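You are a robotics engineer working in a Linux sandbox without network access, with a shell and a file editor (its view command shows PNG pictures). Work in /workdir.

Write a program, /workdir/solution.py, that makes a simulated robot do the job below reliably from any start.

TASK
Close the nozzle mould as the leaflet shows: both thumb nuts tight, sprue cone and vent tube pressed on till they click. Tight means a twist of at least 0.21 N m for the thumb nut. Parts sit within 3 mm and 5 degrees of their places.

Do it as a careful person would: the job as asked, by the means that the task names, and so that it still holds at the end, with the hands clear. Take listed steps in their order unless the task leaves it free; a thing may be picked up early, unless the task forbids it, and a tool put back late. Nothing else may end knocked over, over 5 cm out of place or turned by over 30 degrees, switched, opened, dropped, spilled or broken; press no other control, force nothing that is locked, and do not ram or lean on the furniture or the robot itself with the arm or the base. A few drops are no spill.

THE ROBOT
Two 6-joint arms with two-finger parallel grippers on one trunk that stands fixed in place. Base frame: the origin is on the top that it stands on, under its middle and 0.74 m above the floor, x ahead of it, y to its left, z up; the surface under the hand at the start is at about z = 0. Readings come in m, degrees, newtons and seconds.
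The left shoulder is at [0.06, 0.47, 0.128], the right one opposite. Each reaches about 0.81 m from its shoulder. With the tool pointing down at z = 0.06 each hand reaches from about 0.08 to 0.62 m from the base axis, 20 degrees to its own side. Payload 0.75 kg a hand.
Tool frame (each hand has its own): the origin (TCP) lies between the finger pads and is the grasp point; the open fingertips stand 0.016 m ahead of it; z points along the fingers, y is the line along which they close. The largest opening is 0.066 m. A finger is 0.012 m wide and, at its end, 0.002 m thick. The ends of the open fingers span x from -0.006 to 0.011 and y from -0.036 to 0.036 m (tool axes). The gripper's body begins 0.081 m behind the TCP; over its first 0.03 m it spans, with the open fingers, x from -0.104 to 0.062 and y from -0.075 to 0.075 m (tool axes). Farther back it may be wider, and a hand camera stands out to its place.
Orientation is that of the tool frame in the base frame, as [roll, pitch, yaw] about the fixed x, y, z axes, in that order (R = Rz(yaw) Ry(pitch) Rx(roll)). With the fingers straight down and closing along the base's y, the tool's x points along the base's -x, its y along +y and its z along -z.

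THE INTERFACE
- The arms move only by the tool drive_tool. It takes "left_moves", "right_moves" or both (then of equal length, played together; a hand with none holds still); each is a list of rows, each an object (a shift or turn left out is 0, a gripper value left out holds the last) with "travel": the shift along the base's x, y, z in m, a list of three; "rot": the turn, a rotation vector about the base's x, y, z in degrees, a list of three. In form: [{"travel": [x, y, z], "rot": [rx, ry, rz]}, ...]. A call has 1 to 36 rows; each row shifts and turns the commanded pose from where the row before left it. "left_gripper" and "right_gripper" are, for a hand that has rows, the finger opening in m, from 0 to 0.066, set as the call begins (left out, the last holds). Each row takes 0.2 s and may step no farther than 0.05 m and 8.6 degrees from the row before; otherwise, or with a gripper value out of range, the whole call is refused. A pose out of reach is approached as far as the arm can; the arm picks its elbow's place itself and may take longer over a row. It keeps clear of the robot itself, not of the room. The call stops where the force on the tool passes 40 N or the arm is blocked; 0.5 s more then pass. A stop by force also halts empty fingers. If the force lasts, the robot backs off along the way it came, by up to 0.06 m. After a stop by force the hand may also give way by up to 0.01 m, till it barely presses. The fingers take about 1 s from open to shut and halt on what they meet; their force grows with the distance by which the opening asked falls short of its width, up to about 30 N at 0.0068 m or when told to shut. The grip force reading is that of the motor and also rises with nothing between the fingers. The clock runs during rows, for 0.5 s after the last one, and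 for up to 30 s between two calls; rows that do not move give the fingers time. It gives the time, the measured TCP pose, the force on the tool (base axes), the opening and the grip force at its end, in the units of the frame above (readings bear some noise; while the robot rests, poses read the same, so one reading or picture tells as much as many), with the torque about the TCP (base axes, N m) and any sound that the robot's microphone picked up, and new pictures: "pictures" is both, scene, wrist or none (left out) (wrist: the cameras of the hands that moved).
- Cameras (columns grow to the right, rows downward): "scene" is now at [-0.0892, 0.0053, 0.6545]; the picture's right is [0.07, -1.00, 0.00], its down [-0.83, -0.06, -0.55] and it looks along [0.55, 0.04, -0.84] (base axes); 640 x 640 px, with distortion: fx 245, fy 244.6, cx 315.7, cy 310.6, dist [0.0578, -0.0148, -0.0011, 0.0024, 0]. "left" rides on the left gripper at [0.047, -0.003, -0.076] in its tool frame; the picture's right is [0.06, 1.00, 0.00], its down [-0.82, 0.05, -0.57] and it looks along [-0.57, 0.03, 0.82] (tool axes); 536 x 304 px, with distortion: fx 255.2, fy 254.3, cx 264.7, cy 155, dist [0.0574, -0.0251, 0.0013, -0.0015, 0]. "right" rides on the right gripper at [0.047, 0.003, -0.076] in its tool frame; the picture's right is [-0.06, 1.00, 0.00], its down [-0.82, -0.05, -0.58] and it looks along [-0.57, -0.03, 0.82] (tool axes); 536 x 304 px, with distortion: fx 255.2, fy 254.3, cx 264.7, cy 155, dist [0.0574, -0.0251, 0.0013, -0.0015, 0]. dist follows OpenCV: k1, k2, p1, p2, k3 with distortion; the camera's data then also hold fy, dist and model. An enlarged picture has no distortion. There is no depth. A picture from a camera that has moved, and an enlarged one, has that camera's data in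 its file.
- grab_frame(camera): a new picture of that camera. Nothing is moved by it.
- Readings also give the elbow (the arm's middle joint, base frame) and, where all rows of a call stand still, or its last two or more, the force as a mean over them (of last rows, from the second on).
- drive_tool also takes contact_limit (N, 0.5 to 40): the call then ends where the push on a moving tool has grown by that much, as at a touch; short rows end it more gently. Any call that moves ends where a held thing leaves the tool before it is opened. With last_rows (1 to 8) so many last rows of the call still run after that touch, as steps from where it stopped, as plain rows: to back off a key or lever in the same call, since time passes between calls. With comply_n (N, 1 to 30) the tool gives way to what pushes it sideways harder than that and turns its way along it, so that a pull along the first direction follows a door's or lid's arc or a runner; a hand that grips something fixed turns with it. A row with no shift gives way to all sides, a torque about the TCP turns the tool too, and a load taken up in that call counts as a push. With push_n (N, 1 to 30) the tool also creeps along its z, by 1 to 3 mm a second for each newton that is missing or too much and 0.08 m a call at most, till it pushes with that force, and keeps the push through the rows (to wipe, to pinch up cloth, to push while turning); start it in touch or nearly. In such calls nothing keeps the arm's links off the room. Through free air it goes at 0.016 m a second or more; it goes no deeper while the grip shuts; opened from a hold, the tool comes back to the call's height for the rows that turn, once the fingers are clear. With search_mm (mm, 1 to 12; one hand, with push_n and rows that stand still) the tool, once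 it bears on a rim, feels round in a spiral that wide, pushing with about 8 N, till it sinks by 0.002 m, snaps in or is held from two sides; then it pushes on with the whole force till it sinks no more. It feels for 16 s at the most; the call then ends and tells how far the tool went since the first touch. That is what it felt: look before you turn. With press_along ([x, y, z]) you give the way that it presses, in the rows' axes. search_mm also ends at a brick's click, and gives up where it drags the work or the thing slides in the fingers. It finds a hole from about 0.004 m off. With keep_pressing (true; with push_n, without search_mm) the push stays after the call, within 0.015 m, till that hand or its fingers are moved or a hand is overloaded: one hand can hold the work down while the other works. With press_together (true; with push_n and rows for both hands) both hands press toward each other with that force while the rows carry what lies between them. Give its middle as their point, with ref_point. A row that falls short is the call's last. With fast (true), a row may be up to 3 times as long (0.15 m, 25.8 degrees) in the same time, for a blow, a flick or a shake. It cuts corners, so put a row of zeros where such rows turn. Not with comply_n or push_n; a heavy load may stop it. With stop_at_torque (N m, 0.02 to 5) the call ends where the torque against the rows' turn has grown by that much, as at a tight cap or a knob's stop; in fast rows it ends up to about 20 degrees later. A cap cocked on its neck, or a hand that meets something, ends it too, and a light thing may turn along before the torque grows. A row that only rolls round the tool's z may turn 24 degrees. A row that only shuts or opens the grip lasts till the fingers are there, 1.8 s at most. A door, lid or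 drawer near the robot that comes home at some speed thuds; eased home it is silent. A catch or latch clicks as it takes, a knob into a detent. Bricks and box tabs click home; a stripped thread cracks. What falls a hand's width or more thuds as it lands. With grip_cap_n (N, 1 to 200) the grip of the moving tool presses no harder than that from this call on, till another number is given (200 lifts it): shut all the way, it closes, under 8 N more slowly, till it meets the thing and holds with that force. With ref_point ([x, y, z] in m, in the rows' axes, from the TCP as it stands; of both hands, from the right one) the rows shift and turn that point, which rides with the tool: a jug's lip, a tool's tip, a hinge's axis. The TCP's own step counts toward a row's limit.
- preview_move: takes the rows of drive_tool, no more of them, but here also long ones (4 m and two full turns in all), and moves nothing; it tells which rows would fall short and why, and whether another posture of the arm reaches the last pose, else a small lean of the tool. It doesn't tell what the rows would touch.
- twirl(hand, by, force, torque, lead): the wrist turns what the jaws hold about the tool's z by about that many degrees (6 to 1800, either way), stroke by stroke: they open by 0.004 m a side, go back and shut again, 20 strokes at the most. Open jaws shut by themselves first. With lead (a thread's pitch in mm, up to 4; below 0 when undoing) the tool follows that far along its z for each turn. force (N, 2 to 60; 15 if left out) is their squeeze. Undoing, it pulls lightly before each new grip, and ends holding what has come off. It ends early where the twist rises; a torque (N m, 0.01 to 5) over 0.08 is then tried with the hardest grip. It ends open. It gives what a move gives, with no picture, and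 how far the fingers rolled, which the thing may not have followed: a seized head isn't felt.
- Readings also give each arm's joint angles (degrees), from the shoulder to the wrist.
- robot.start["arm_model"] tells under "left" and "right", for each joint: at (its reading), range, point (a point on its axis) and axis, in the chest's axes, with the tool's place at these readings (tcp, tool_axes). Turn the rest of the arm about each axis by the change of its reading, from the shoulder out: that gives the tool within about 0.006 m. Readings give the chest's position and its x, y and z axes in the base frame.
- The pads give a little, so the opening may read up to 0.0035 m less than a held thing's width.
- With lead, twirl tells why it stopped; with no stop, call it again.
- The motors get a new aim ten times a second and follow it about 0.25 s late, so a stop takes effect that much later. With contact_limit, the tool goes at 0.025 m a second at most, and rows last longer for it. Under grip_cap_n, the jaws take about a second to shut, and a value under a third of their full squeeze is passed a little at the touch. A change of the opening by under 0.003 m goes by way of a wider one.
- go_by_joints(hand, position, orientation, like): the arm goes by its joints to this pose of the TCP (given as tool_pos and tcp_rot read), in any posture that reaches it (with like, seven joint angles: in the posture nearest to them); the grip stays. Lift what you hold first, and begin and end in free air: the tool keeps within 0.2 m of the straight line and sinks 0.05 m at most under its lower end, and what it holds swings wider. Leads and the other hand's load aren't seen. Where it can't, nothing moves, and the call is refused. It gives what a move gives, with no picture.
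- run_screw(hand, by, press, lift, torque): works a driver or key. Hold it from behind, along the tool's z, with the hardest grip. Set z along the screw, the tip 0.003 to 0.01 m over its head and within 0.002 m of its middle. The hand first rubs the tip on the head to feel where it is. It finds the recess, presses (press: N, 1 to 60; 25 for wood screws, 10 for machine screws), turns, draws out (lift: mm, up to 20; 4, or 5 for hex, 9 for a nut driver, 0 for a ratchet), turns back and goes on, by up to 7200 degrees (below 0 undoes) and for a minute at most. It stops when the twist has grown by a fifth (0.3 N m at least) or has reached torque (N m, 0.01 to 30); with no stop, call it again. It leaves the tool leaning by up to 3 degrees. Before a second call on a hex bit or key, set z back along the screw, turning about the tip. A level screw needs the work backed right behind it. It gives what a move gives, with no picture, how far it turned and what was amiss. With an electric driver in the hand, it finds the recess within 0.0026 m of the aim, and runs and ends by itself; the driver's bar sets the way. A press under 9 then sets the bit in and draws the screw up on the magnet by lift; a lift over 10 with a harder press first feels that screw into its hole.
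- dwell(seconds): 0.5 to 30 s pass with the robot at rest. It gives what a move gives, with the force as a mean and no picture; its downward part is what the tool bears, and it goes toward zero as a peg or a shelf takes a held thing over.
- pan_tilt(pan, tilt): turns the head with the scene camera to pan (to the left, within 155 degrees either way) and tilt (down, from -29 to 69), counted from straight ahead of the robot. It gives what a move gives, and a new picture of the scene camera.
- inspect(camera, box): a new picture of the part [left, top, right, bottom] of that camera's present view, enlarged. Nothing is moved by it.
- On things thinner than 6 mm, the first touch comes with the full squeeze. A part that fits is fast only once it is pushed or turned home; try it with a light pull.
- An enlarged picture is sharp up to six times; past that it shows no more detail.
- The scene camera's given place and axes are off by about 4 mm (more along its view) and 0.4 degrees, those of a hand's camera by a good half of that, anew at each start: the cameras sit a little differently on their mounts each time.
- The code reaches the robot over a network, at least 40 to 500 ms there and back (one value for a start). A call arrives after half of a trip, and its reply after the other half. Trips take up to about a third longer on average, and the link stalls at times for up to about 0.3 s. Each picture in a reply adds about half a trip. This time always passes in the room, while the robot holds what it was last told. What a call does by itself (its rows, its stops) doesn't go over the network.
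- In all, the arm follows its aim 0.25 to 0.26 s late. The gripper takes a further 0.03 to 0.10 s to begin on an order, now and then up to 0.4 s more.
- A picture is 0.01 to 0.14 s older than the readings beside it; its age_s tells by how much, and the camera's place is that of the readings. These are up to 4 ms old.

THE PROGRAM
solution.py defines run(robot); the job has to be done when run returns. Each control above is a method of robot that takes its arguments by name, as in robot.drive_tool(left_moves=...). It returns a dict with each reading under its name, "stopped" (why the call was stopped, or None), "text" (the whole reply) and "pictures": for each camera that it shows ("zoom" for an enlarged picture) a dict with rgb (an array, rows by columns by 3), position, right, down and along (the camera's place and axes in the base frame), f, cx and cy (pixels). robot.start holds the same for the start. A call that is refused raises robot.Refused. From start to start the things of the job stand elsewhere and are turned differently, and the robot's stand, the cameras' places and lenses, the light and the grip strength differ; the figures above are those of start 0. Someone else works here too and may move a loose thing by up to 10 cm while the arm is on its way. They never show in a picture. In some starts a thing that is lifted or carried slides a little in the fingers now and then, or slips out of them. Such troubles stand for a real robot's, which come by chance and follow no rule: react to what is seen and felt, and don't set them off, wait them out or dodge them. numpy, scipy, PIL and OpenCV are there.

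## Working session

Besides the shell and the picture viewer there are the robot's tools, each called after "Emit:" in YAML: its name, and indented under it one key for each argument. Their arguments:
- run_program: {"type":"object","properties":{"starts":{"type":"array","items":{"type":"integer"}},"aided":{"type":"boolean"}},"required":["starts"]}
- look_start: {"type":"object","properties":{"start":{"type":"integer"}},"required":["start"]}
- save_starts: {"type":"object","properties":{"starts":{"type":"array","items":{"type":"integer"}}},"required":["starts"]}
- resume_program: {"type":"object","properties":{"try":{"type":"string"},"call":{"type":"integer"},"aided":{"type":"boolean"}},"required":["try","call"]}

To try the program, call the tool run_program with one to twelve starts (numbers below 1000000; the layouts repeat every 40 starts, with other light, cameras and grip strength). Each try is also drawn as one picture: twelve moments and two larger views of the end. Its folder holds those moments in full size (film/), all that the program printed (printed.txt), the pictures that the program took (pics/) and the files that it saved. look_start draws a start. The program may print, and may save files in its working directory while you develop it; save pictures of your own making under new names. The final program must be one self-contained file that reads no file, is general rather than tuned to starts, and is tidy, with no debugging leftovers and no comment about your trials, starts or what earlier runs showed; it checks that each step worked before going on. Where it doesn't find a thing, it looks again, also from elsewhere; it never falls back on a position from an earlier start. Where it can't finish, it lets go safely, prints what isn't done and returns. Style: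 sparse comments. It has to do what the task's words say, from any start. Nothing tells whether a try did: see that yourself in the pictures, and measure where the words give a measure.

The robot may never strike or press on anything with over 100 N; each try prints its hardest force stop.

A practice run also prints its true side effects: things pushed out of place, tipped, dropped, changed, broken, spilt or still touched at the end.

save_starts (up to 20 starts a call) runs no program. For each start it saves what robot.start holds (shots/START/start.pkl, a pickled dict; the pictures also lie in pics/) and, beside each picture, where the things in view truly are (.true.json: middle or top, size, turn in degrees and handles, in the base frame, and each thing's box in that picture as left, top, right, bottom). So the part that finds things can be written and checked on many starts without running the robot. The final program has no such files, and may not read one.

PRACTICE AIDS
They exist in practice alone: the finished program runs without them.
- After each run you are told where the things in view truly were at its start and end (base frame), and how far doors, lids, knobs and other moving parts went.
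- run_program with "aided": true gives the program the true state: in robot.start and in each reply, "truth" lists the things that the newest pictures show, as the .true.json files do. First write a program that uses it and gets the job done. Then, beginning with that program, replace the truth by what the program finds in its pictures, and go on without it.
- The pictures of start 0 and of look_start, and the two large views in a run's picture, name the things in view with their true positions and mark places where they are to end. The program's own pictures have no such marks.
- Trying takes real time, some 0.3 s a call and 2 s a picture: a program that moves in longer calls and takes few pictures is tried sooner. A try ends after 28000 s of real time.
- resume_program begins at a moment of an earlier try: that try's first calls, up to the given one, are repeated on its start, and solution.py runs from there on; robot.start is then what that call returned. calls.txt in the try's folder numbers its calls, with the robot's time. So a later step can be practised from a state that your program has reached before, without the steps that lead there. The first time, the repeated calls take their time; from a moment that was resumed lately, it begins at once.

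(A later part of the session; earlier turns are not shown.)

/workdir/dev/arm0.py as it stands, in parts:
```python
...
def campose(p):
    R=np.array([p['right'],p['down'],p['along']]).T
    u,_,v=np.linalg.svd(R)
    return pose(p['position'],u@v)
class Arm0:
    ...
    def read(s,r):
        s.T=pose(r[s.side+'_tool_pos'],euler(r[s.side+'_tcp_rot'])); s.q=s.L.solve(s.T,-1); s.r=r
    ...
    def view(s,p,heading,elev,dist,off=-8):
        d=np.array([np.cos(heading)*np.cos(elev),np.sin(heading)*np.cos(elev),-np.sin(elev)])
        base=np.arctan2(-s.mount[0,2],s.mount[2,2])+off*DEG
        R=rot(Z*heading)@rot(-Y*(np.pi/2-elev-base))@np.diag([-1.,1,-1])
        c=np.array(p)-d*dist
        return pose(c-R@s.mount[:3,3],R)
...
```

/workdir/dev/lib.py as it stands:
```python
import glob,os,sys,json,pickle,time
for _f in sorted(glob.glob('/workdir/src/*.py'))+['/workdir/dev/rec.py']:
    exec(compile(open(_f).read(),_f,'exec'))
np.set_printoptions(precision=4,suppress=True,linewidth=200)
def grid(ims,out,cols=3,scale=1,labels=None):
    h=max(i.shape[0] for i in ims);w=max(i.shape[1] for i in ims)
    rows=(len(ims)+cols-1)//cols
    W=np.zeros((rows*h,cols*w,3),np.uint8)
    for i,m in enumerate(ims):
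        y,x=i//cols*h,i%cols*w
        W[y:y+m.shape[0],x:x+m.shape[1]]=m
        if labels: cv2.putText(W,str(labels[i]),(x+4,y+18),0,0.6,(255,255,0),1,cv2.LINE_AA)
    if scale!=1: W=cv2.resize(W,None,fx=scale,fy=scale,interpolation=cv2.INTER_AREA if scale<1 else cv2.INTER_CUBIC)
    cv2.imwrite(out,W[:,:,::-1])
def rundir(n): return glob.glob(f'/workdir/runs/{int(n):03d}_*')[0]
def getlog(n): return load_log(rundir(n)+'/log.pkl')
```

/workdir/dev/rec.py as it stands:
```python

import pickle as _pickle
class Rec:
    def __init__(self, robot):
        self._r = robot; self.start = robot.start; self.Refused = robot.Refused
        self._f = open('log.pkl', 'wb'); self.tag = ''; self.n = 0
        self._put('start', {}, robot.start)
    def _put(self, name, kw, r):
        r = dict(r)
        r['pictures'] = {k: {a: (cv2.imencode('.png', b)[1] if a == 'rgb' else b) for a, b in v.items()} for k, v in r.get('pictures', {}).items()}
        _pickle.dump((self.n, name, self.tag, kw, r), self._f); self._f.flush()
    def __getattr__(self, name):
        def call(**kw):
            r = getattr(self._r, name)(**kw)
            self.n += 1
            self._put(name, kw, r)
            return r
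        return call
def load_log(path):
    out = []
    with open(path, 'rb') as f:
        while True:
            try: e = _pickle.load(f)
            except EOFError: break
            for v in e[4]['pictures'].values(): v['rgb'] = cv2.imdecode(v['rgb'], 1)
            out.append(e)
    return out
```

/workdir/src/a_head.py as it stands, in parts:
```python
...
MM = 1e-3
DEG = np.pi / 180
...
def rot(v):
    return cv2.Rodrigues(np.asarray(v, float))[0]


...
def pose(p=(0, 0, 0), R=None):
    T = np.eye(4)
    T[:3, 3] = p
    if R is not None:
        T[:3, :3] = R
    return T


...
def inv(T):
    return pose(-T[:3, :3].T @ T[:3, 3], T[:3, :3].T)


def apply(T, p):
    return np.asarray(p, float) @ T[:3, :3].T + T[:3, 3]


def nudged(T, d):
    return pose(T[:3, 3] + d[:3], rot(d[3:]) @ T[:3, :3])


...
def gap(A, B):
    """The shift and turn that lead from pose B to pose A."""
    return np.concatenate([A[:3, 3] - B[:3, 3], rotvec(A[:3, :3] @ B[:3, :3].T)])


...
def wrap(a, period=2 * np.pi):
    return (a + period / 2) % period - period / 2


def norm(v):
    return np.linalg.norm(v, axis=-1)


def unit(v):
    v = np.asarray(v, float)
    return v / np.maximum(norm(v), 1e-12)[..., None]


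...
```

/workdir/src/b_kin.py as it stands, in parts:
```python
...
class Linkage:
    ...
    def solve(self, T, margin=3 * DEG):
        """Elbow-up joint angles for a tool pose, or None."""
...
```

View /tmp/m.png

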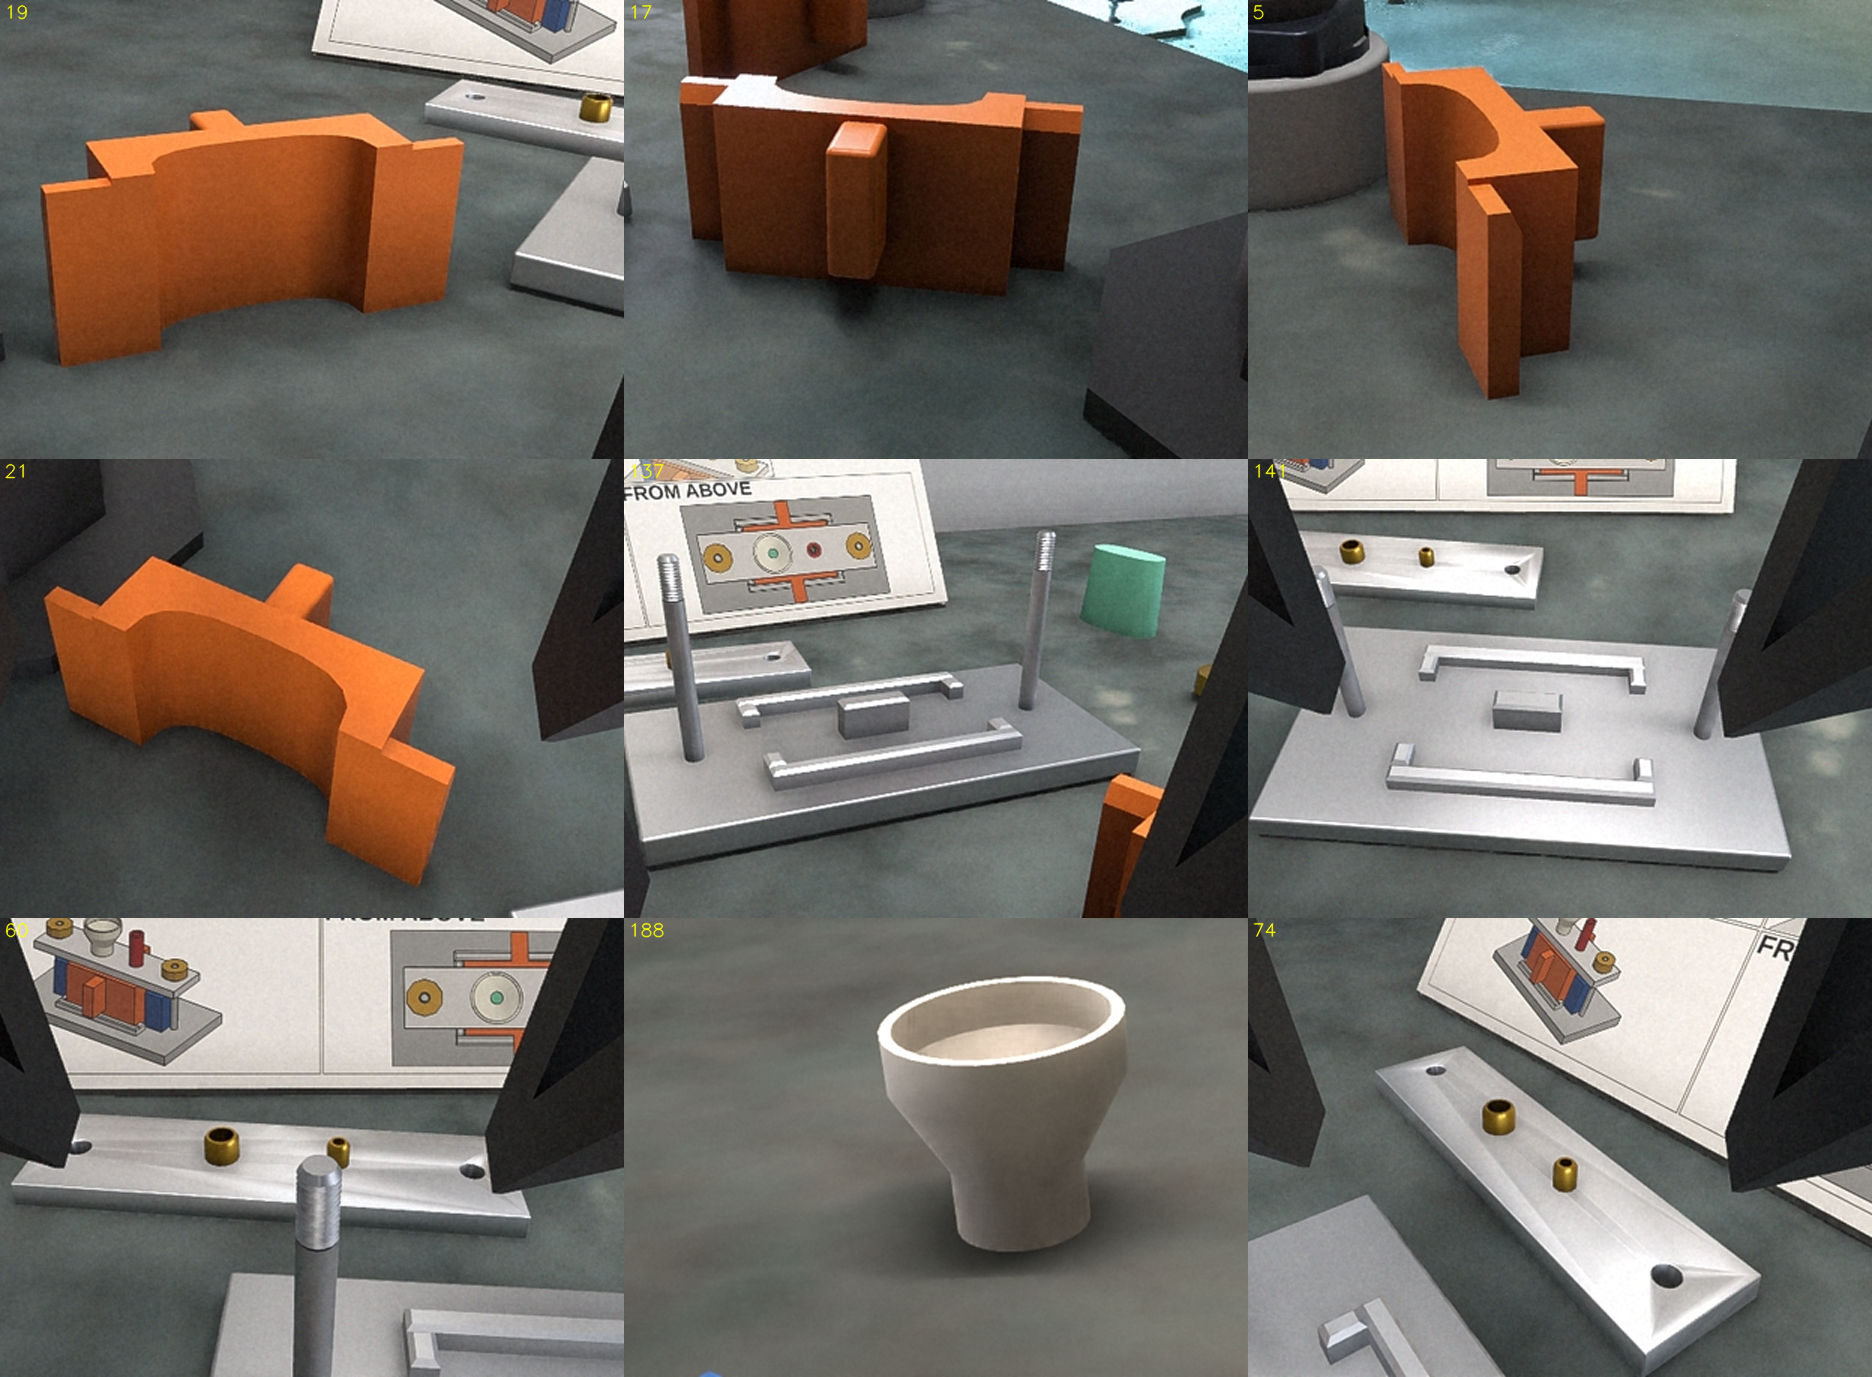

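```bash
cd /workdir
cat > src/c_mesh.py <<'EOF'


# ---------------------------------------------------------------- meshes

def ears(outline):
    """Triangles that fill a counter-clockwise outline."""
    def area(a, b, c):
        return (b[0] - a[0]) * (c[..., 1] - a[1]) - (b[1] - a[1]) * (c[..., 0] - a[0])

    left, out = list(range(len(outline))), []
    while len(left) > 3:
        for k in range(len(left)):
            ear = [left[k - 2], left[k - 1], left[k]]
            a, b, c = outline[ear]
            rest = outline[[i for i in left if i not in ear]]
            inside = np.minimum(np.minimum(area(a, b, rest), area(b, c, rest)), area(c, a, rest)) >= 0
            if area(a, b, c) > 0 and not inside.any():
                break
        out.append(ear)
        left.remove(ear[1])
    return np.array(out + [left])


def loft(levels, hollow=False, creases=True):
    """Triangles and edges of a stack of (outline, height) in mm; a hollow stack closes on itself."""
    rings = np.array([np.c_[o, np.full(len(o), z)] for o, z in levels]) * MM
    a = rings if hollow else rings[:-1]
    d = np.roll(rings, -1, 0) if hollow else rings[1:]
    b, c = np.roll(a, -1, 1), np.roll(d, -1, 1)
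    tris = [np.stack([a, b, c], 2).reshape(-1, 3, 3), np.stack([a, c, d], 2).reshape(-1, 3, 3)]
    faces = np.concatenate([unit(np.cross(c - a, d - b)), (a + b + c + d) / 4], 2)
    if hollow:
        below, above = np.roll(faces, 1, 0), faces
    else:
        fill = ears(rings[len(rings) // 2])
        tris += [rings[0][fill[:, ::-1]], rings[-1][fill]]
        foot, top = (np.tile(np.r_[n, r.mean(0)], (1, len(r), 1)) for n, r in ((-Z, rings[0]), (Z, rings[-1])))
        below, above = np.concatenate([foot, faces]), np.concatenate([faces, top])
    ends = np.concatenate([np.stack([a, d], 2), np.stack([rings, np.roll(rings, -1, 1)], 2)]).reshape(-1, 2, 3)
    sides = np.concatenate([np.stack([np.roll(faces, 1, 1), faces], 2), np.stack([below, above], 2)]).reshape(-1, 2, 6)
    sharp = ((sides[:, 0, :3] * sides[:, 1, :3]).sum(1) < np.cos(33 * DEG)) & creases
    return np.concatenate(tris), ends, sides[..., :3], sides[..., 3:], sharp


def mark(outline, z):
    """The rim of a hole in a level face."""
    p = np.c_[outline, np.full(len(outline), z)] * MM
    ends = np.stack([p, np.roll(p, -1, 0)], 1)
    return (np.zeros((0, 3, 3)), ends, np.tile(Z if z else -Z, (len(p), 2, 1)),
            np.tile(p.mean(0), (len(p), 2, 1)), np.ones(len(p), bool))


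def rect(x0, x1, y0, y1, inset=0.0):
    (x0, x1), (y0, y1) = np.sort([x0, x1]) + [inset, -inset], np.sort([y0, y1]) + [inset, -inset]
    return np.array([[x0, y0], [x1, y0], [x1, y1], [x0, y1]], float)


def oval(a, b, power=2.0, n=32, x=0.0):
    t = np.arange(n) * 2 * np.pi / n
    p = np.c_[np.cos(t), np.sin(t)].round(12)
    return np.sign(p) * np.abs(p) ** (2 / power) * [a, b] + [x, 0]


def block(x0, x1, y0, y1, profile, **kw):
    return loft([(rect(x0, x1, y0, y1, inset), z) for inset, z in profile], **kw)


def lathe(profile, x=0.0, n=32, **kw):
    return loft([(oval(r, r, n=n, x=x), z) for r, z in profile], **kw)


def rounded(z0, z1, r):
    steps = [(r * (1 - np.sin(t)), r * (1 - np.cos(t))) for t in np.linspace(0, np.pi / 2, 4)]
    return [(i, z0 + h) for i, h in steps] + [(i, z1 - h) for i, h in steps[::-1]]


class Shape:
    def __init__(self, *pieces):
        self.tris, self.ends, self.normals, self.beside, self.sharp = (np.concatenate(x) for x in zip(*pieces))
        corners = np.unique(self.tris.reshape(-1, 3), axis=0)
        self.hull = corners[ConvexHull(corners).vertices]
        self.low, self.high = corners.min(0), corners.max(0)
        self.middle = (self.low + self.high) / 2
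        self.radius = norm(corners - self.middle).max()


class Body:
    def __init__(self, shape, T=None, colour=None):
        self.shape, self.T, self.colour = shape, T, colour

    @property
    def middle(self):
        return apply(self.T, self.shape.middle)

    @property
    def hull(self):
        return apply(self.T, self.shape.hull)
EOF
cat > src/e_vis.py <<'EOF'


# ---------------------------------------------------------------- vision

# middle and half width of the hue in degrees, least saturation
COLOURS = {"orange": (21, 11, 0.45), "yellow": (46, 15, 0.33), "red": (358, 12, 0.35),
           "green": (152, 22, 0.23), "blue": (217, 16, 0.35)}


def tint(rgb, colour):
    """How well pixels fit a colour, from 0 to 1; no colour stands for grey or white."""
    h, s, v = np.moveaxis(cv2.cvtColor(rgb, cv2.COLOR_RGB2HSV), -1, 0)
    if colour is None:
        return np.clip((0.4 - s) / 0.12, 0, 1)
    hue, width, least = COLOURS[colour]
    return (np.clip((width - np.abs(wrap(h - hue, 360))) / 4 + 0.5, 0, 1)
            * np.clip((s - least) / 0.1 + 0.5, 0, 1) * np.clip((s * v - 6) / 6, 0, 1))


def camera_pose(picture):
    u, _, v = np.linalg.svd(np.array([picture["right"], picture["down"], picture["along"]]).T)
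    return pose(picture["position"], u @ v)


class View:
    """A picture without distortion, the pose it was taken from, and what of the robot stands in it."""

    def __init__(self, picture, T=None, screens=()):
        self.f, self.c = picture["f"], np.array([picture["cx"], picture["cy"]], float) + CENTRE_SHIFT
        self.given = camera_pose(picture)
        self.T = self.given.copy() if T is None else T.copy()
        self.screens = list(screens)
        self.rgb = cv2.GaussianBlur(np.asarray(picture["rgb"], np.float32), (0, 0), 0.8)
        self.size = np.array(self.rgb.shape[1::-1])

    def project(self, p):
        v = apply(inv(self.T), p)
        return v[..., :2] / np.maximum(v[..., 2:], 1e-3) * self.f + self.c

    def ray(self, uv):
        uv = (np.asarray(uv, float) - self.c) / self.f
        return np.concatenate([uv, np.ones_like(uv[..., :1])], -1) @ self.T[:3, :3].T

    def on_level(self, uv, z):
        d = self.ray(uv)
        return self.T[:3, 3] + d * (z - self.T[2, 3]) / np.minimum(d[..., 2:], -1e-3)

    def shows(self, uv, margin=3):
        return np.all((uv > margin) & (uv < self.size - 1 - margin), -1)

    def sample(self, uv, image=None):
        return cv2.remap(self.rgb if image is None else image, uv.astype(np.float32), None,
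                         cv2.INTER_LINEAR, borderMode=cv2.BORDER_REPLICATE)

    def hidden(self, points, bodies, slack=0.6 * MM):
        eye = self.T[:3, 3]
        rays = points - eye
        far = norm(rays)
        out = np.zeros(len(points), bool)
        for body in bodies:
            near = np.flatnonzero(~out & (norm(np.cross(rays, body.middle - eye)) < body.shape.radius * far))
            if not len(near):
                continue
            a, b, c = np.moveaxis(apply(body.T, body.shape.tris) - eye, 1, 0)
            dual = np.stack([np.cross(b, c), np.cross(c, a), np.cross(a, b)])
            volume = (dual[0] * a).sum(1)
            front = volume < -1e-14
            w = (dual[:, front] / volume[front, None]) @ rays[near].T
            out[near] = ((w.min(0) >= 0) & (w.sum(0) > 1 + slack / far[near])).any(0)
        return out

    def silhouette(self, bodies):
        mask = np.zeros(self.rgb.shape[:2], np.uint8)
        for body in bodies:
            tris = apply(body.T, body.shape.tris)
            uv = self.project(tris[((tris - self.T[:3, 3]) @ self.T[:3, 2]).min(1) > 5 * MM])
            for tri in (np.clip(uv, -2e4, 2e4) * 16).round().astype(np.int32):
                cv2.fillConvexPoly(mask, tri, 1, shift=4)
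        return mask


class Trace:
    """Points along the edges that a body shows in a view, and the steps in the picture near them."""

    def __init__(self, view, body, others=(), spacing=4.0, most=500):
        self.view, self.body = view, body
        shape = body.shape
        eye = apply(inv(body.T), view.T[:3, 3])
        facing = (shape.normals * (eye - shape.ends.mean(1))[:, None]).sum(2) > 0
        rim = facing[:, 0] != facing[:, 1]
        edge = np.flatnonzero(rim | (shape.sharp & facing.all(1)))
        ends = apply(body.T, shape.ends[edge])
        ahead = ((ends - view.T[:3, 3]) @ view.T[:3, 2]).min(1) > 0.01
        edge, uv = edge[ahead], view.project(ends[ahead])
        length = np.minimum(norm(uv[:, 1] - uv[:, 0]), 1500)
        total = np.r_[0, np.cumsum(length)]
        at = np.arange(spacing / 2, total[-1], spacing)
        k = np.searchsorted(total, at) - 1
        edge, share = edge[k], ((at - total[k]) / length[k])[:, None]
        local = shape.ends[edge, 0] * (1 - share) + shape.ends[edge, 1] * share
        across = unit(uv[k, 1] - uv[k, 0]) @ [[0, -1], [1, 0]]
        uv = view.project(apply(body.T, local))
        proud = apply(body.T, local + unit(shape.normals[edge].sum(1)) * 0.1 * MM)
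        across *= np.where(((view.project(proud) - uv) * across).sum(1) < 0, -1, 1)[:, None]
        widths = np.abs(((view.project(apply(body.T, shape.beside[edge])) - uv[:, None]) * across[:, None]).sum(2))
        keep = np.flatnonzero(view.shows(uv) & (rim[edge] | (widths.min(1) > 1.2)))
        keep = keep[~view.hidden(proud[keep], [body] + [b for b in others if b is not body] + view.screens)]
        keep = keep[::len(keep) // most + 1]
        self.edge, self.share = edge[keep], share[keep]
        self.local, self.across, self.uv, self.rim = local[keep], across[keep], uv[keep], rim[edge[keep]]

    def search(self, reach):
        reach = int(np.ceil(reach)) + 3
        steps = np.arange(-reach, reach + 1)
        uv = self.uv[:, None] + steps[:, None] * self.across[:, None]
        along = (self.across @ [[0, 1], [-1, 0]])[:, None] * 1.5
        rgb = (self.view.sample(uv - along) + self.view.sample(uv) + self.view.sample(uv + along)) / 3
        own = tint(rgb, self.body.colour)
        if self.body.colour:
            own = np.maximum(own, np.clip((rgb.max(2) - 235) / 30, 0, 0.5))
        slope = norm(rgb[:, 2:] - rgb[:, :-2]) / 2
        before, here, after = slope[:, 1:-3], slope[:, 2:-2], slope[:, 3:-1]
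        peak = (here > before) & (here >= after) & self.view.shows(uv[:, 3:-3], 2)
        self.offset = steps[3:-3] + np.where(peak, (after - before) / np.maximum(4 * here - 2 * before - 2 * after, 1e-6), 0)
        inner, outer = own[:, 1:-5], own[:, 6:]
        fits = np.where(self.rim[:, None], inner, np.maximum(inner, outer))
        if self.body.colour:
            fits = fits * np.where(self.rim[:, None], 1 - 0.7 * outer, 0.1 + 0.5 * np.minimum(inner, outer))
        self.worth = peak * fits * np.clip((here - 1.5) / (here + 4), 0, 1)

    def match(self, sigma):
        """Distance in pixels from each point to its likeliest step, and the weight of that match."""
        moved = ((self.view.project(apply(self.body.T, self.local)) - self.uv) * self.across).sum(1)
        miss = self.offset - moved[:, None]
        weight = self.worth / (1 + (miss / sigma) ** 2 / 3) ** 2
        pick = np.arange(len(miss)), weight.argmax(1)
        return miss[pick], weight[pick]

    def pull(self):
        """The points, and how many pixels across its edge each goes per metre."""
        p = apply(self.body.T, self.local)
        v = apply(inv(self.view.T), p)
        g = np.c_[self.across, -(self.across * v[:, :2]).sum(1) / v[:, 2]] * self.view.f / v[:, 2:]
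        return p, g @ self.view.T[:3, :3].T


def spread(shift, turn):
    """Covariance of a pose from its deviations in mm and degrees."""
    return np.diag(np.r_[np.ones(3) * shift * MM, np.ones(3) * turn * DEG] ** 2)


class Fit:
    """Moves the free bodies and views, each held by a prior covariance, till edges and pictures agree."""

    def __init__(self, pairs, free, others=(), reach=12.0):
        self.things = list(free)
        prior = [thing.T.copy() for thing in self.things]
        n = 6 * len(prior)
        stiff = np.zeros((n, n))
        for i, thing in enumerate(self.things):
            stiff[6 * i:6 * i + 6, 6 * i:6 * i + 6] = np.linalg.inv(free[thing])
        others = list(dict.fromkeys(list(others) + [body for _, body in pairs]))
        sigmas = [s for s in (16, 8, 4, 2, 1) if s <= reach / 2] + [0.6]
        for sigma in sigmas:
            self.traces = [t for t in (Trace(view, body, others) for view, body in pairs) if len(t.uv) > 3]
            for trace in self.traces:
                trace.search(2.5 * sigma + 1)
            for _ in range(4 if n else 0):
                H = stiff.copy()
                g = stiff @ np.concatenate([gap(T, thing.T) for T, thing in zip(prior, self.things)])
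                for trace in self.traces:
                    miss, weight = trace.match(sigma)
                    J = self.jacobian(trace)
                    weighted = J.T * weight / max(sigma, 1.0) ** 2
                    H += weighted @ J
                    g += weighted @ miss
                step = np.linalg.solve(H, g)
                for i, thing in enumerate(self.things):
                    thing.T = nudged(thing.T, step[6 * i:6 * i + 6])
                self.H = H

    def jacobian(self, trace):
        p, g = trace.pull()
        J = np.zeros((len(p), 6 * len(self.things)))
        for i, thing in enumerate(self.things):
            sign = (thing is trace.body) - (thing is trace.view)
            if sign:
                J[:, 6 * i:6 * i + 6] = sign * np.c_[g, np.cross(p - thing.T[:3, 3], g)]
        return J

    def cov(self, thing):
        i = 6 * self.things.index(thing)
        return np.linalg.inv(self.H)[i:i + 6, i:i + 6]

    def support(self, body=None, view=None, within=1.0):
        """How many outline points lie on a step of the picture, and their share."""
        hits = [np.zeros(0, bool)]
        for t in self.traces:
            if body in (None, t.body) and view in (None, t.view):
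                miss, weight = t.match(within)
                hits.append(((np.abs(miss) < within) & (weight > 0.03))[t.rim])
        hits = np.concatenate(hits)
        return int(hits.sum()), hits.sum() / max(len(hits), 1)


def best_shift(view, bodies, others, reach):
    """The shift in pixels that lays the bodies' edges best on those of the picture."""
    step = max(1.0, reach / 14)
    grid = np.arange(-reach, reach + step / 2, step)
    shifts = np.stack(np.meshgrid(grid, grid), -1).reshape(-1, 2)
    score = np.zeros(len(shifts))
    for body in bodies:
        t = Trace(view, body, others, most=250)
        if len(t.uv) < 4:
            continue
        level = tint(view.rgb, body.colour) if body.colour else np.log(view.rgb.mean(2) + 15)
        level = cv2.GaussianBlur(level.astype(np.float32), (0, 0), 0.6 * step)
        uv, across = t.uv[:, None] + shifts, t.across[:, None] * (step + 0.5)
        drop = (view.sample(uv - across, level) - view.sample(uv + across, level)) * view.shows(uv)
        score += drop[t.rim].sum(0) if body.colour else np.minimum(np.abs(drop), 0.4).sum(0) * 2
    return shifts[np.argmax(score * (1 - 0.1 * (norm(shifts) / reach) ** 2) - 1e-6 * norm(shifts))]


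def aim_view(view, bodies, others, reach):
    """Turns a view whose direction is doubtful towards the bodies' edges."""
    uv = np.clip(view.project(bodies[0].middle), 0, view.size)
    a, b = unit(view.ray(uv + best_shift(view, bodies, others, reach))), unit(view.ray(uv))
    view.T = nudged(view.T, np.r_[0, 0, 0, np.cross(a, b)])
EOF
cat > src/d_parts.py <<'EOF'
CENTRE_SHIFT = 0.0
EOF
cat > dev/params.py <<'EOF'
def m_plate(p):
    H=p['H']
    P=[block(-105,105,-p['W'],p['W'],rounded(0,H,p['r'])),
       block(-p['kx'],p['kx'],-p['ky'],p['ky'],[(0,H),(0,p['kz']-p['kh']),(p['kc'],p['kz'])])]
    for s in (1,-1):
        P.append(lathe([(p['sr'],H),(p['sr'],p['st']),(p['tr'],p['st']+0.01),(p['tr'],p['sz']-p['sh']),(p['tr']-p['sc'],p['sz'])],x=s*p['sx'],n=24))
        pr=[(0,H),(0,p['fz']-p['fh']),(p['fc'],p['fz'])]
        P.append(block(-p['fx'],p['fx'],s*p['fy0'],s*p['fy1'],pr))
        for e in (1,-1):
            P.append(block(e*p['ex0'],e*p['ex1'],s*p['ey0'],s*p['ey1'],pr))
    return Shape(*P)
p_plate=dict(W=55,H=10,r=1,kx=15,ky=5,kz=22,kh=1.5,kc=1.5,sr=4,st=80,tr=4,sz=96,sh=1.5,sc=1.5,sx=80,fz=16,fh=2,fc=1.3,fx=52,fy0=29,fy1=36,ex0=46,ex1=52,ey0=17,ey1=29)
def m_half(p):
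    def outl(a,b):
        o=oval(a,b,p['pw'],n=40)[:21]
        return np.vstack([[[p['bx'],0],[p['bx'],p['by']],[-p['bx'],p['by']],[-p['bx'],0]],o[::-1]])
    P=[loft([(outl(p['a0'],p['b0']),0),(outl(p['a1'],p['b1']),p['H'])]),
       block(-p['hx'],p['hx'],p['by']-3,p['hy'],rounded(p['hz0'],p['hz1'],p['hr']),creases=False)]
    for s in (1,-1):
        P.append(loft([(rect(s*(p['bx']-1),s*64,0,t),z) for t,z in ((p['t0'],0),(p['t0'],p['z0']),(p['t1'],p['z1']))]))
    return Shape(*P)
p_half=dict(bx=45,by=28,H=56,a0=35,b0=19,a1=33,b1=17,pw=2.6,hx=7,hy=54,hz0=14,hz1=54,hr=1.5,t0=8,t1=5,z0=46,z1=54)
def m_core(p): return Shape(loft([(oval(p['a0'],p['b0'],p['pw'],48),0),(oval(p['a1'],p['b1'],p['pw'],48),50)]))
p_core=dict(a0=29,b0=13,a1=26,b1=10,pw=2.6)
def m_clip(p):
    a,b,w,i=p['a'],p['b'],p['w'],p['i']
    return Shape(loft([(np.array([[a,-w],[a,w],[-a,w],[-a,i],[b,i],[b,-i],[-a,-i],[-a,-w]]),z) for z in (0,44)]))
p_clip=dict(a=11.5,b=4.5,w=15.5,i=9.5)
def m_lid(p):
    H=p['H']
    P=[block(-95,95,-p['W'],p['W'],[(0,0),(0,H)])]
    for k in 'bs':
        P.append(lathe([(p[k+'r'],H),(p[k+'r'],p[k+'z']-p[k+'h']),(p[k+'r']-p[k+'c'],p[k+'z']),(p[k+'i'],p[k+'z']),(p[k+'i'],H)],x=p[k+'x'],hollow=True,n=24))
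    for s in (1,-1): P.append(mark(oval(p['hr'],p['hr'],x=s*p['hx']),H))
    return Shape(*P)
p_lid=dict(W=25,H=10,br=7,bz=20,bh=2,bc=1,bi=5,bx=-20,sr=4,sz=20,sh=2,sc=1,si=2.3,sx=26,hr=5,hx=80)
def m_nut(p):
    o=oval(15,15,n=10); o=np.concatenate([[a+(b-a)*t for t in (0,1/3,2/3)] for a,b in zip(o,np.roll(o,-1,0))]); h=oval(p['r'],p['r'],n=30)
    return Shape(loft([(o,0),(o,p['H']),(h,p['H']),(h,0)],hollow=True))
p_nut=dict(H=16,r=4.2)
def m_cone(p): return Shape(lathe([(p['r0'],0),(p['r0'],p['z0']),(p['R'],p['z1']),(p['R'],38),(p['ri'],38),(p['ri'],p['z2']),(p['rh'],p['z3']),(p['rh'],0)],hollow=True))
p_cone=dict(r0=12,z0=14,R=21,z1=30,ri=19,z2=30,rh=5,z3=14)
def m_tube(p): return Shape(lathe([(p['R'],0),(p['R'],40),(p['ri'],40),(p['ri'],0)],hollow=True))
p_tube=dict(R=8,ri=4.7)
MODELS={'mould base plate':(m_plate,p_plate,None),'mould half':(m_half,p_half,'orange'),'oval core':(m_core,p_core,'green'),'flange clip':(m_clip,p_clip,'blue'),'mould lid':(m_lid,p_lid,None),'thumb nut':(m_nut,p_nut,'yellow'),'sprue cone':(m_cone,p_cone,None),'vent tube':(m_tube,p_tube,'red')}
EOF
cat >> dev/lib.py <<'EOF'
def overlay(view,bodies,others=(),scale=2,crop=None,raw=None):
    im=cv2.resize((view.rgb if raw is None else raw).clip(0,255).astype(np.uint8),None,fx=scale,fy=scale,interpolation=cv2.INTER_CUBIC)
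    for b in list(bodies)+list(view.screens):
        t=Trace(view,b,list(others)+list(bodies),spacing=4,most=3000)
        if len(t.uv)<1: continue
        t.search(3); m,w=t.match(1.0)
        for u,mm,ww in zip(t.uv,m,w):
            c=(0,160,255) if b in view.screens else (0,255,0) if abs(mm)<1 and ww>0.03 else (255,0,255)
            cv2.circle(im,tuple((((u+0.5)*scale-0.5)*16).round().astype(int).tolist()),14,c,-1,cv2.LINE_AA,4)
    return im
def true_pose(t,shape,dyaw=0):
    R=rot(Z*(t['yaw']+dyaw)*DEG)
    return pose(np.array(t['centre'])-R@shape.middle,R)
EOF
cat > /tmp/t.py <<'EOF'
exec(open('/workdir/dev/lib.py').read()); exec(open('/workdir/dev/params.py').read())
log=getlog(6)+[(e[0]+1000,)+e[1:] for e in getlog(5)]
ims=[];lab=[]
for n,name,tag,kw,r in log:
    if n in (21,17,74,141,137,171,177,188,198,1105,1009,40):
        t=tag[0]; m,p,c=MODELS[t['name']]; sh=m(p)
        best=None
        for dy in (0,180) if t['name'] in ('mould half','mould lid','flange clip') else (0,18) if 'nut' in t['name'] else (0,):
            b=Body(sh,true_pose(t,sh,dy),c); v=View(r['pictures']['zoom'])
            t0=time.time()
            aim_view(v,[b],[],v.f*7*DEG)
            F=Fit([(v,b)],{b:spread(10,4)},reach=20)
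            print(n,t['name'],dy,F.support(),time.time()-t0)
            if best is None or F.support()[1]>best[0]: best=F.support()[1],v,b
        ims.append(overlay(best[1],[best[2]],scale=1.2));lab.append(n)
grid(ims,'/tmp/m.png',3,1,lab)
EOF
python3 /tmp/t.py
```

```text
17 mould half 0 (191, np.float64(0.7153558052434457)) 0.052835941314697266
17 mould half 180 (71, np.float64(0.24232081911262798)) 0.06256484985351562
21 mould half 0 (138, np.float64(0.46621621621621623)) 0.07367300987243652
21 mould half 180 (44, np.float64(0.17959183673469387)) 0.04565834999084473
40 mould lid 0 (176, np.float64(0.7787610619469026)) 0.042793989181518555
40 mould lid 180 (179, np.float64(0.7955555555555556)) 0.0405735969543457
74 mould lid 0 (132, np.float64(0.616822429906542)) 0.047003984451293945
74 mould lid 180 (144, np.float64(0.6666666666666666)) 0.05308985710144043
137 mould base plate 0 (195, np.float64(0.6890459363957597)) 0.08652043342590332
141 mould base plate 0 (137, np.float64(0.4756944444444444)) 0.08063864707946777
171 oval core 0 (138, np.float64(0.9787234042553191)) 0.04174685478210449
177 thumb nut 0 (61, np.float64(0.42657342657342656)) 0.04594278335571289
177 thumb nut 18 (92, np.float64(0.6301369863013698)) 0.041208505630493164
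188 sprue cone 0 (162, np.float64(0.8571428571428571)) 0.044719696044921875
198 vent tube 0 (135, np.float64(0.9926470588235294)) 0.04061317443847656
1009 oval core 0 (129, np.float64(0.80625)) 0.04360604286193848
1105 flange clip 0 (212, np.float64(0.9953051643192489)) 0.04584503173828125
1105 flange clip 180 (133, np.float64(0.6785714285714286)) 0.0433502197265625
```

View /tmp/m.png

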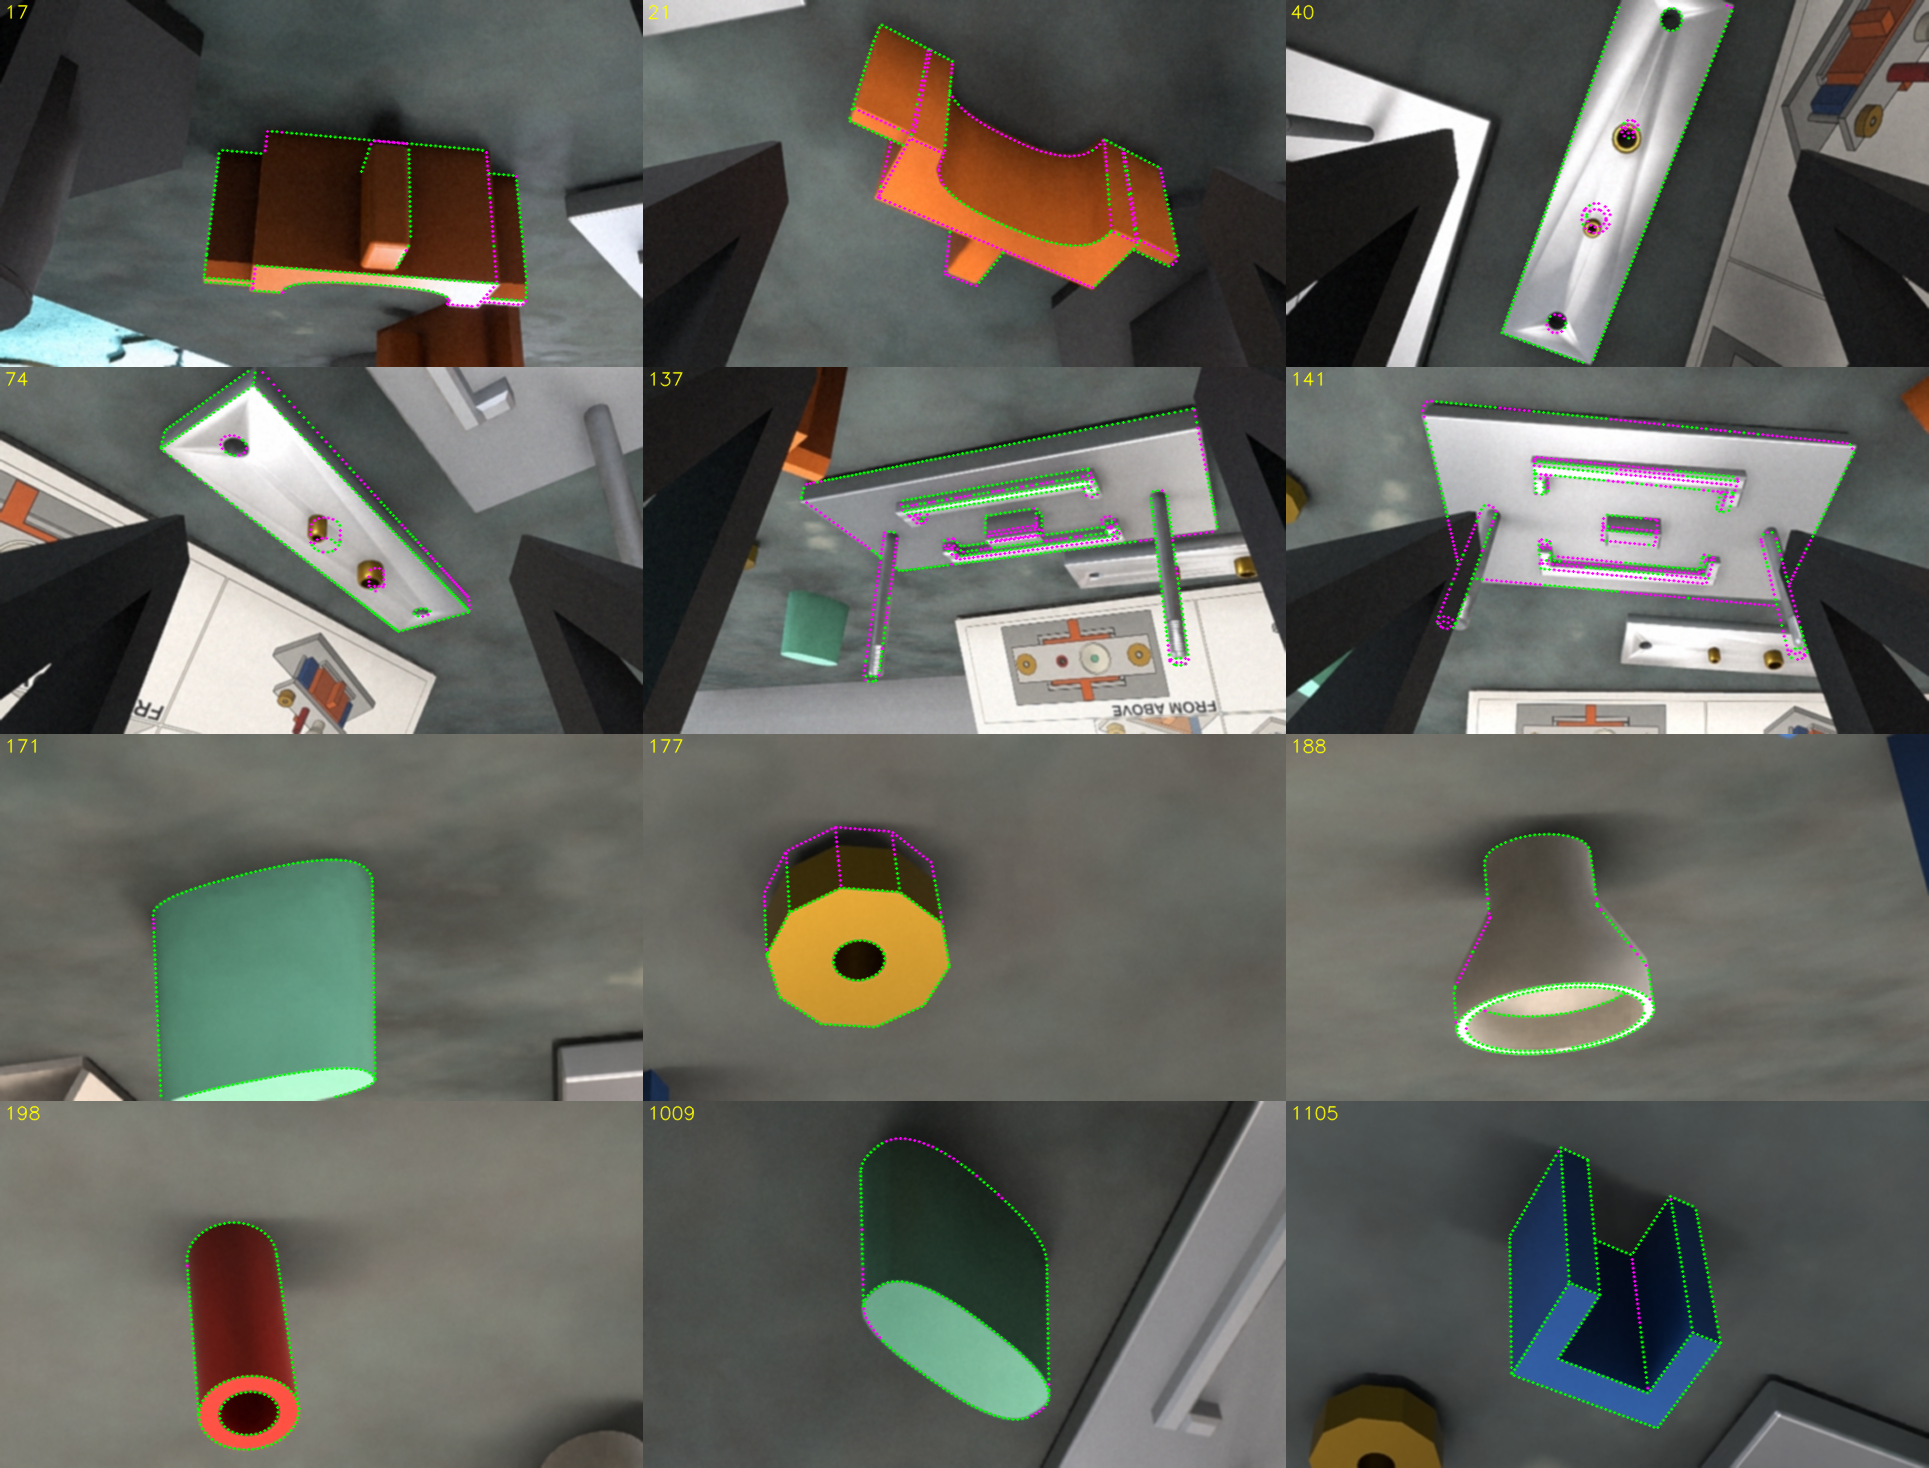

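```bash
cd /workdir && python3 - <<'EOF'
s=open('dev/params.py').read()
s=s.replace("loft([(o,0),(o,p['H']),(h,p['H']),(h,0)],hollow=True)","loft([(oval(p['cr'],p['cr'],n=30),0),(oval(p['cr'],p['cr'],n=30),p['z0']),(o,p['z0']),(o,16),(h,16),(h,0)],hollow=True)").replace("p_nut=dict(H=16,r=4.2)","p_nut=dict(z0=4,r=4.2,cr=8)")
s=s.replace("bx=-20","bx=-23").replace("sx=26","sx=23").replace("hx=80","hx=79").replace("sx=80","sx=78.5").replace("bx=45,by=28","bx=46,by=28")
open('dev/params.py','w').write(s)
EOF
cat > dev/dimfit.py <<'EOF'
exec(open('/workdir/dev/lib.py').read()); exec(open('/workdir/dev/params.py').read())
def dimfit(m,p,items,sig=(4,3,2,2,1.5,1,1,0.7,0.6,0.6),others=lambda b:[],prior=3.0):
    keys=list(p); p0=dict(p)
    for s in sig:
        sh=m(p); D=[]
        for k in keys:
            q=dict(p);q[k]+=0.01; D.append((m(q).ends-sh.ends)/0.01)
        D=np.array(D); n=len(keys)
        H=np.eye(n)/prior**2; g=np.array([p0[k]-p[k] for k in keys])/prior**2; back=[]
        for v,b in items:
            b.shape=sh; t=Trace(v,b,others(b),spacing=2.5,most=1500); t.search(2.5*s+1); miss,w=t.match(s); w=w/max(s,1)**2
            P,G=t.pull()
            dl=D[:,t.edge,0]*(1-t.share)+D[:,t.edge,1]*t.share
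            A=np.einsum('kni,ni->nk',dl@b.T[:3,:3].T,G); B=np.c_[G,np.cross(P-b.T[:3,3],G)]
            Hb=np.linalg.inv((B.T*w)@B+np.linalg.inv(spread(10,3))); AB=(A.T*w)@B; gb=(B.T*w)@miss
            H+=(A.T*w)@A-AB@Hb@AB.T; g+=(A.T*w)@miss-AB@Hb@gb; back.append((b,Hb,AB,gb))
        d=np.linalg.solve(H,g)
        for k,x in zip(keys,d): p[k]+=x
        for b,Hb,AB,gb in back: b.T=nudged(b.T,Hb@(gb-AB.T@d))
    sd=np.sqrt(np.diag(np.linalg.inv(H)))
    print('  ',', '.join(f'{k}={p[k]:.2f}({e:.2f})' for k,e in zip(keys,sd)))
if __name__=='__main__':
    log=getlog(6)+[(e[0]+1000,)+e[1:] for e in getlog(5) if e[0]<19 or 79<e[0]<115 or e[0] in(124,135)]
    ims=[];lab=[]
    for nm,(m,p,c) in MODELS.items():
      for rep in range(2):
        sh=m(p); items=[];ns=[]
        for n,name,tag,kw,r in log:
            if name!='inspect' or tag[0]['name']!=nm: continue
            best=None
            for dy in (0,180) if nm in ('mould lid',) else (0,18) if 'nut' in nm else (0,):
                b=Body(sh,true_pose(tag[0],sh,dy),c); v=View(r['pictures']['zoom'])
                aim_view(v,[b],[],v.f*7*DEG)
                F=Fit([(v,b)],{b:spread(10,4)},reach=20)
                if best is None or F.support()[1]>best[0]: best=F.support()[1],v,b,dy
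            if best[0]>0.45+0.1*rep: items.append(best[1:3]);ns.append((n,round(float(best[0]),2),best[3]))
        print(nm,len(items),np.mean([x[1] for x in ns]),np.mean([x[2] for x in ns]))
        dimfit(m,p,items)
      for (n,*_),(v,b) in zip(ns,items):
            if n in (21,17,74,141,137,177,188,40,121): ims.append(overlay(v,[b],scale=1.2));lab.append(n)
    grid(ims,'/tmp/m.png',3,1,lab)
EOF
python3 dev/dimfit.py
```

```text
mould base plate 34 0.6144117647058823 0.0
   W=54.50(0.02), H=11.46(0.08), r=-0.10(0.09), kx=15.18(0.04), ky=5.10(0.02), kz=25.31(0.17), kh=-1.13(0.18), kc=1.26(0.08), sr=3.98(0.01), st=80.66(0.13), tr=4.02(0.02), sz=94.23(0.09), sh=1.49(0.09), sc=1.04(0.04), sx=79.14(0.03), fz=12.57(0.07), fh=-5.28(0.04), fc=-0.73(0.02), fx=54.21(0.04), fy0=31.05(0.02), fy1=37.80(0.02), ex0=47.08(0.03), ex1=54.17(0.03), ey0=20.37(0.03), ey1=30.97(0.05)
mould base plate 37 0.8121621621621621 0.0
   W=54.49(0.02), H=11.64(0.07), r=0.17(0.08), kx=15.20(0.03), ky=5.10(0.02), kz=25.41(1.64), kh=-1.17(1.64), kc=1.17(1.75), sr=3.98(0.01), st=80.27(0.11), tr=4.01(0.02), sz=94.23(0.08), sh=1.84(0.18), sc=0.98(0.04), sx=79.10(0.03), fz=12.09(0.06), fh=-5.96(0.03), fc=-0.37(0.02), fx=54.52(0.03), fy0=30.93(0.02), fy1=37.81(0.02), ex0=46.95(0.03), ex1=54.49(0.03), ey0=20.26(0.02), ey1=32.21(0.04)
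mould half 10 0.641 0.0
   bx=46.01(0.03), by=29.90(0.05), H=56.04(0.06), a0=33.93(0.09), b0=17.66(0.10), a1=33.78(0.07), b1=17.65(0.06), pw=2.80(0.03), hx=6.62(0.06), hy=53.24(0.08), hz0=14.29(0.27), hz1=53.67(0.23), hr=0.54(0.43), t0=8.91(0.07), t1=5.95(0.06), z0=47.78(0.49), z1=54.08(0.07)
mould half 11 0.901818181818182 0.0
   bx=46.01(0.03), by=29.89(0.04), H=56.05(0.06), a0=33.92(0.09), b0=17.67(0.10), a1=33.77(0.07), b1=17.65(0.06), pw=2.80(0.03), hx=6.62(0.06), hy=53.25(0.07), hz0=14.31(0.21), hz1=53.73(0.18), hr=0.58(0.35), t0=8.88(0.06), t1=5.94(0.06), z0=47.88(0.46), z1=54.08(0.06)
oval core 10 0.8870000000000001 0.0
   a0=28.90(0.05), b0=13.08(0.05), a1=25.93(0.06), b1=10.06(0.02), pw=2.86(0.02)
oval core 10 0.96 0.0
   a0=28.90(0.05), b0=13.08(0.05), a1=25.93(0.06), b1=10.06(0.02), pw=2.86(0.02)
flange clip 15 0.9106666666666666 0.0
   a=11.50(0.03), b=4.41(0.02), w=15.69(0.03), i=9.62(0.02)
flange clip 15 0.9613333333333335 0.0
   a=11.50(0.03), b=4.41(0.02), w=15.69(0.03), i=9.62(0.02)
mould lid 33 0.7557575757575757 76.36363636363636
   W=24.65(0.01), H=9.99(0.06), br=7.95(0.06), bz=17.78(0.25), bh=-0.77(0.29), bc=0.25(0.17), bi=6.75(0.06), bx=-21.71(0.07), sr=3.97(0.11), sz=21.75(0.19), sh=1.80(0.44), sc=1.72(0.19), si=4.71(0.06), sx=22.71(0.08), hr=4.82(0.02), hx=78.55(0.04)
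mould lid 32 0.7171875 84.375
   W=24.58(0.01), H=10.11(0.06), br=9.78(0.05), bz=17.78(0.12), bh=-2.52(0.21), bc=2.67(0.06), bi=7.22(0.04), bx=-21.67(0.06), sr=6.33(0.07), sz=22.02(0.23), sh=-1.27(0.29), sc=2.76(0.11), si=6.79(0.05), sx=23.05(0.07), hr=4.82(0.02), hx=78.55(0.04)
thumb nut 6 0.7766666666666667 18.0
   z0=4.93(0.05), r=4.24(0.02), cr=8.00(3.00)
thumb nut 6 0.9333333333333335 18.0
   z0=4.93(0.05), r=4.24(0.02), cr=8.00(3.00)
sprue cone 6 0.7633333333333335 0.0
   r0=12.08(0.05), z0=12.08(0.15), R=21.11(0.05), z1=28.00(0.08), ri=18.91(0.04), z2=30.09(0.04), rh=5.00(0.03), z3=14.83(0.09)
sprue cone 6 0.9433333333333334 0.0
   r0=12.08(0.04), z0=12.15(0.12), R=21.06(0.04), z1=28.00(0.07), ri=18.86(0.03), z2=30.03(0.03), rh=4.99(0.03), z3=14.77(0.11)
vent tube 8 0.9612499999999999 0.0
   R=7.82(0.04), ri=4.72(0.03)
vent tube 8 0.9650000000000001 0.0
   R=7.82(0.04), ri=4.73(0.03)
```

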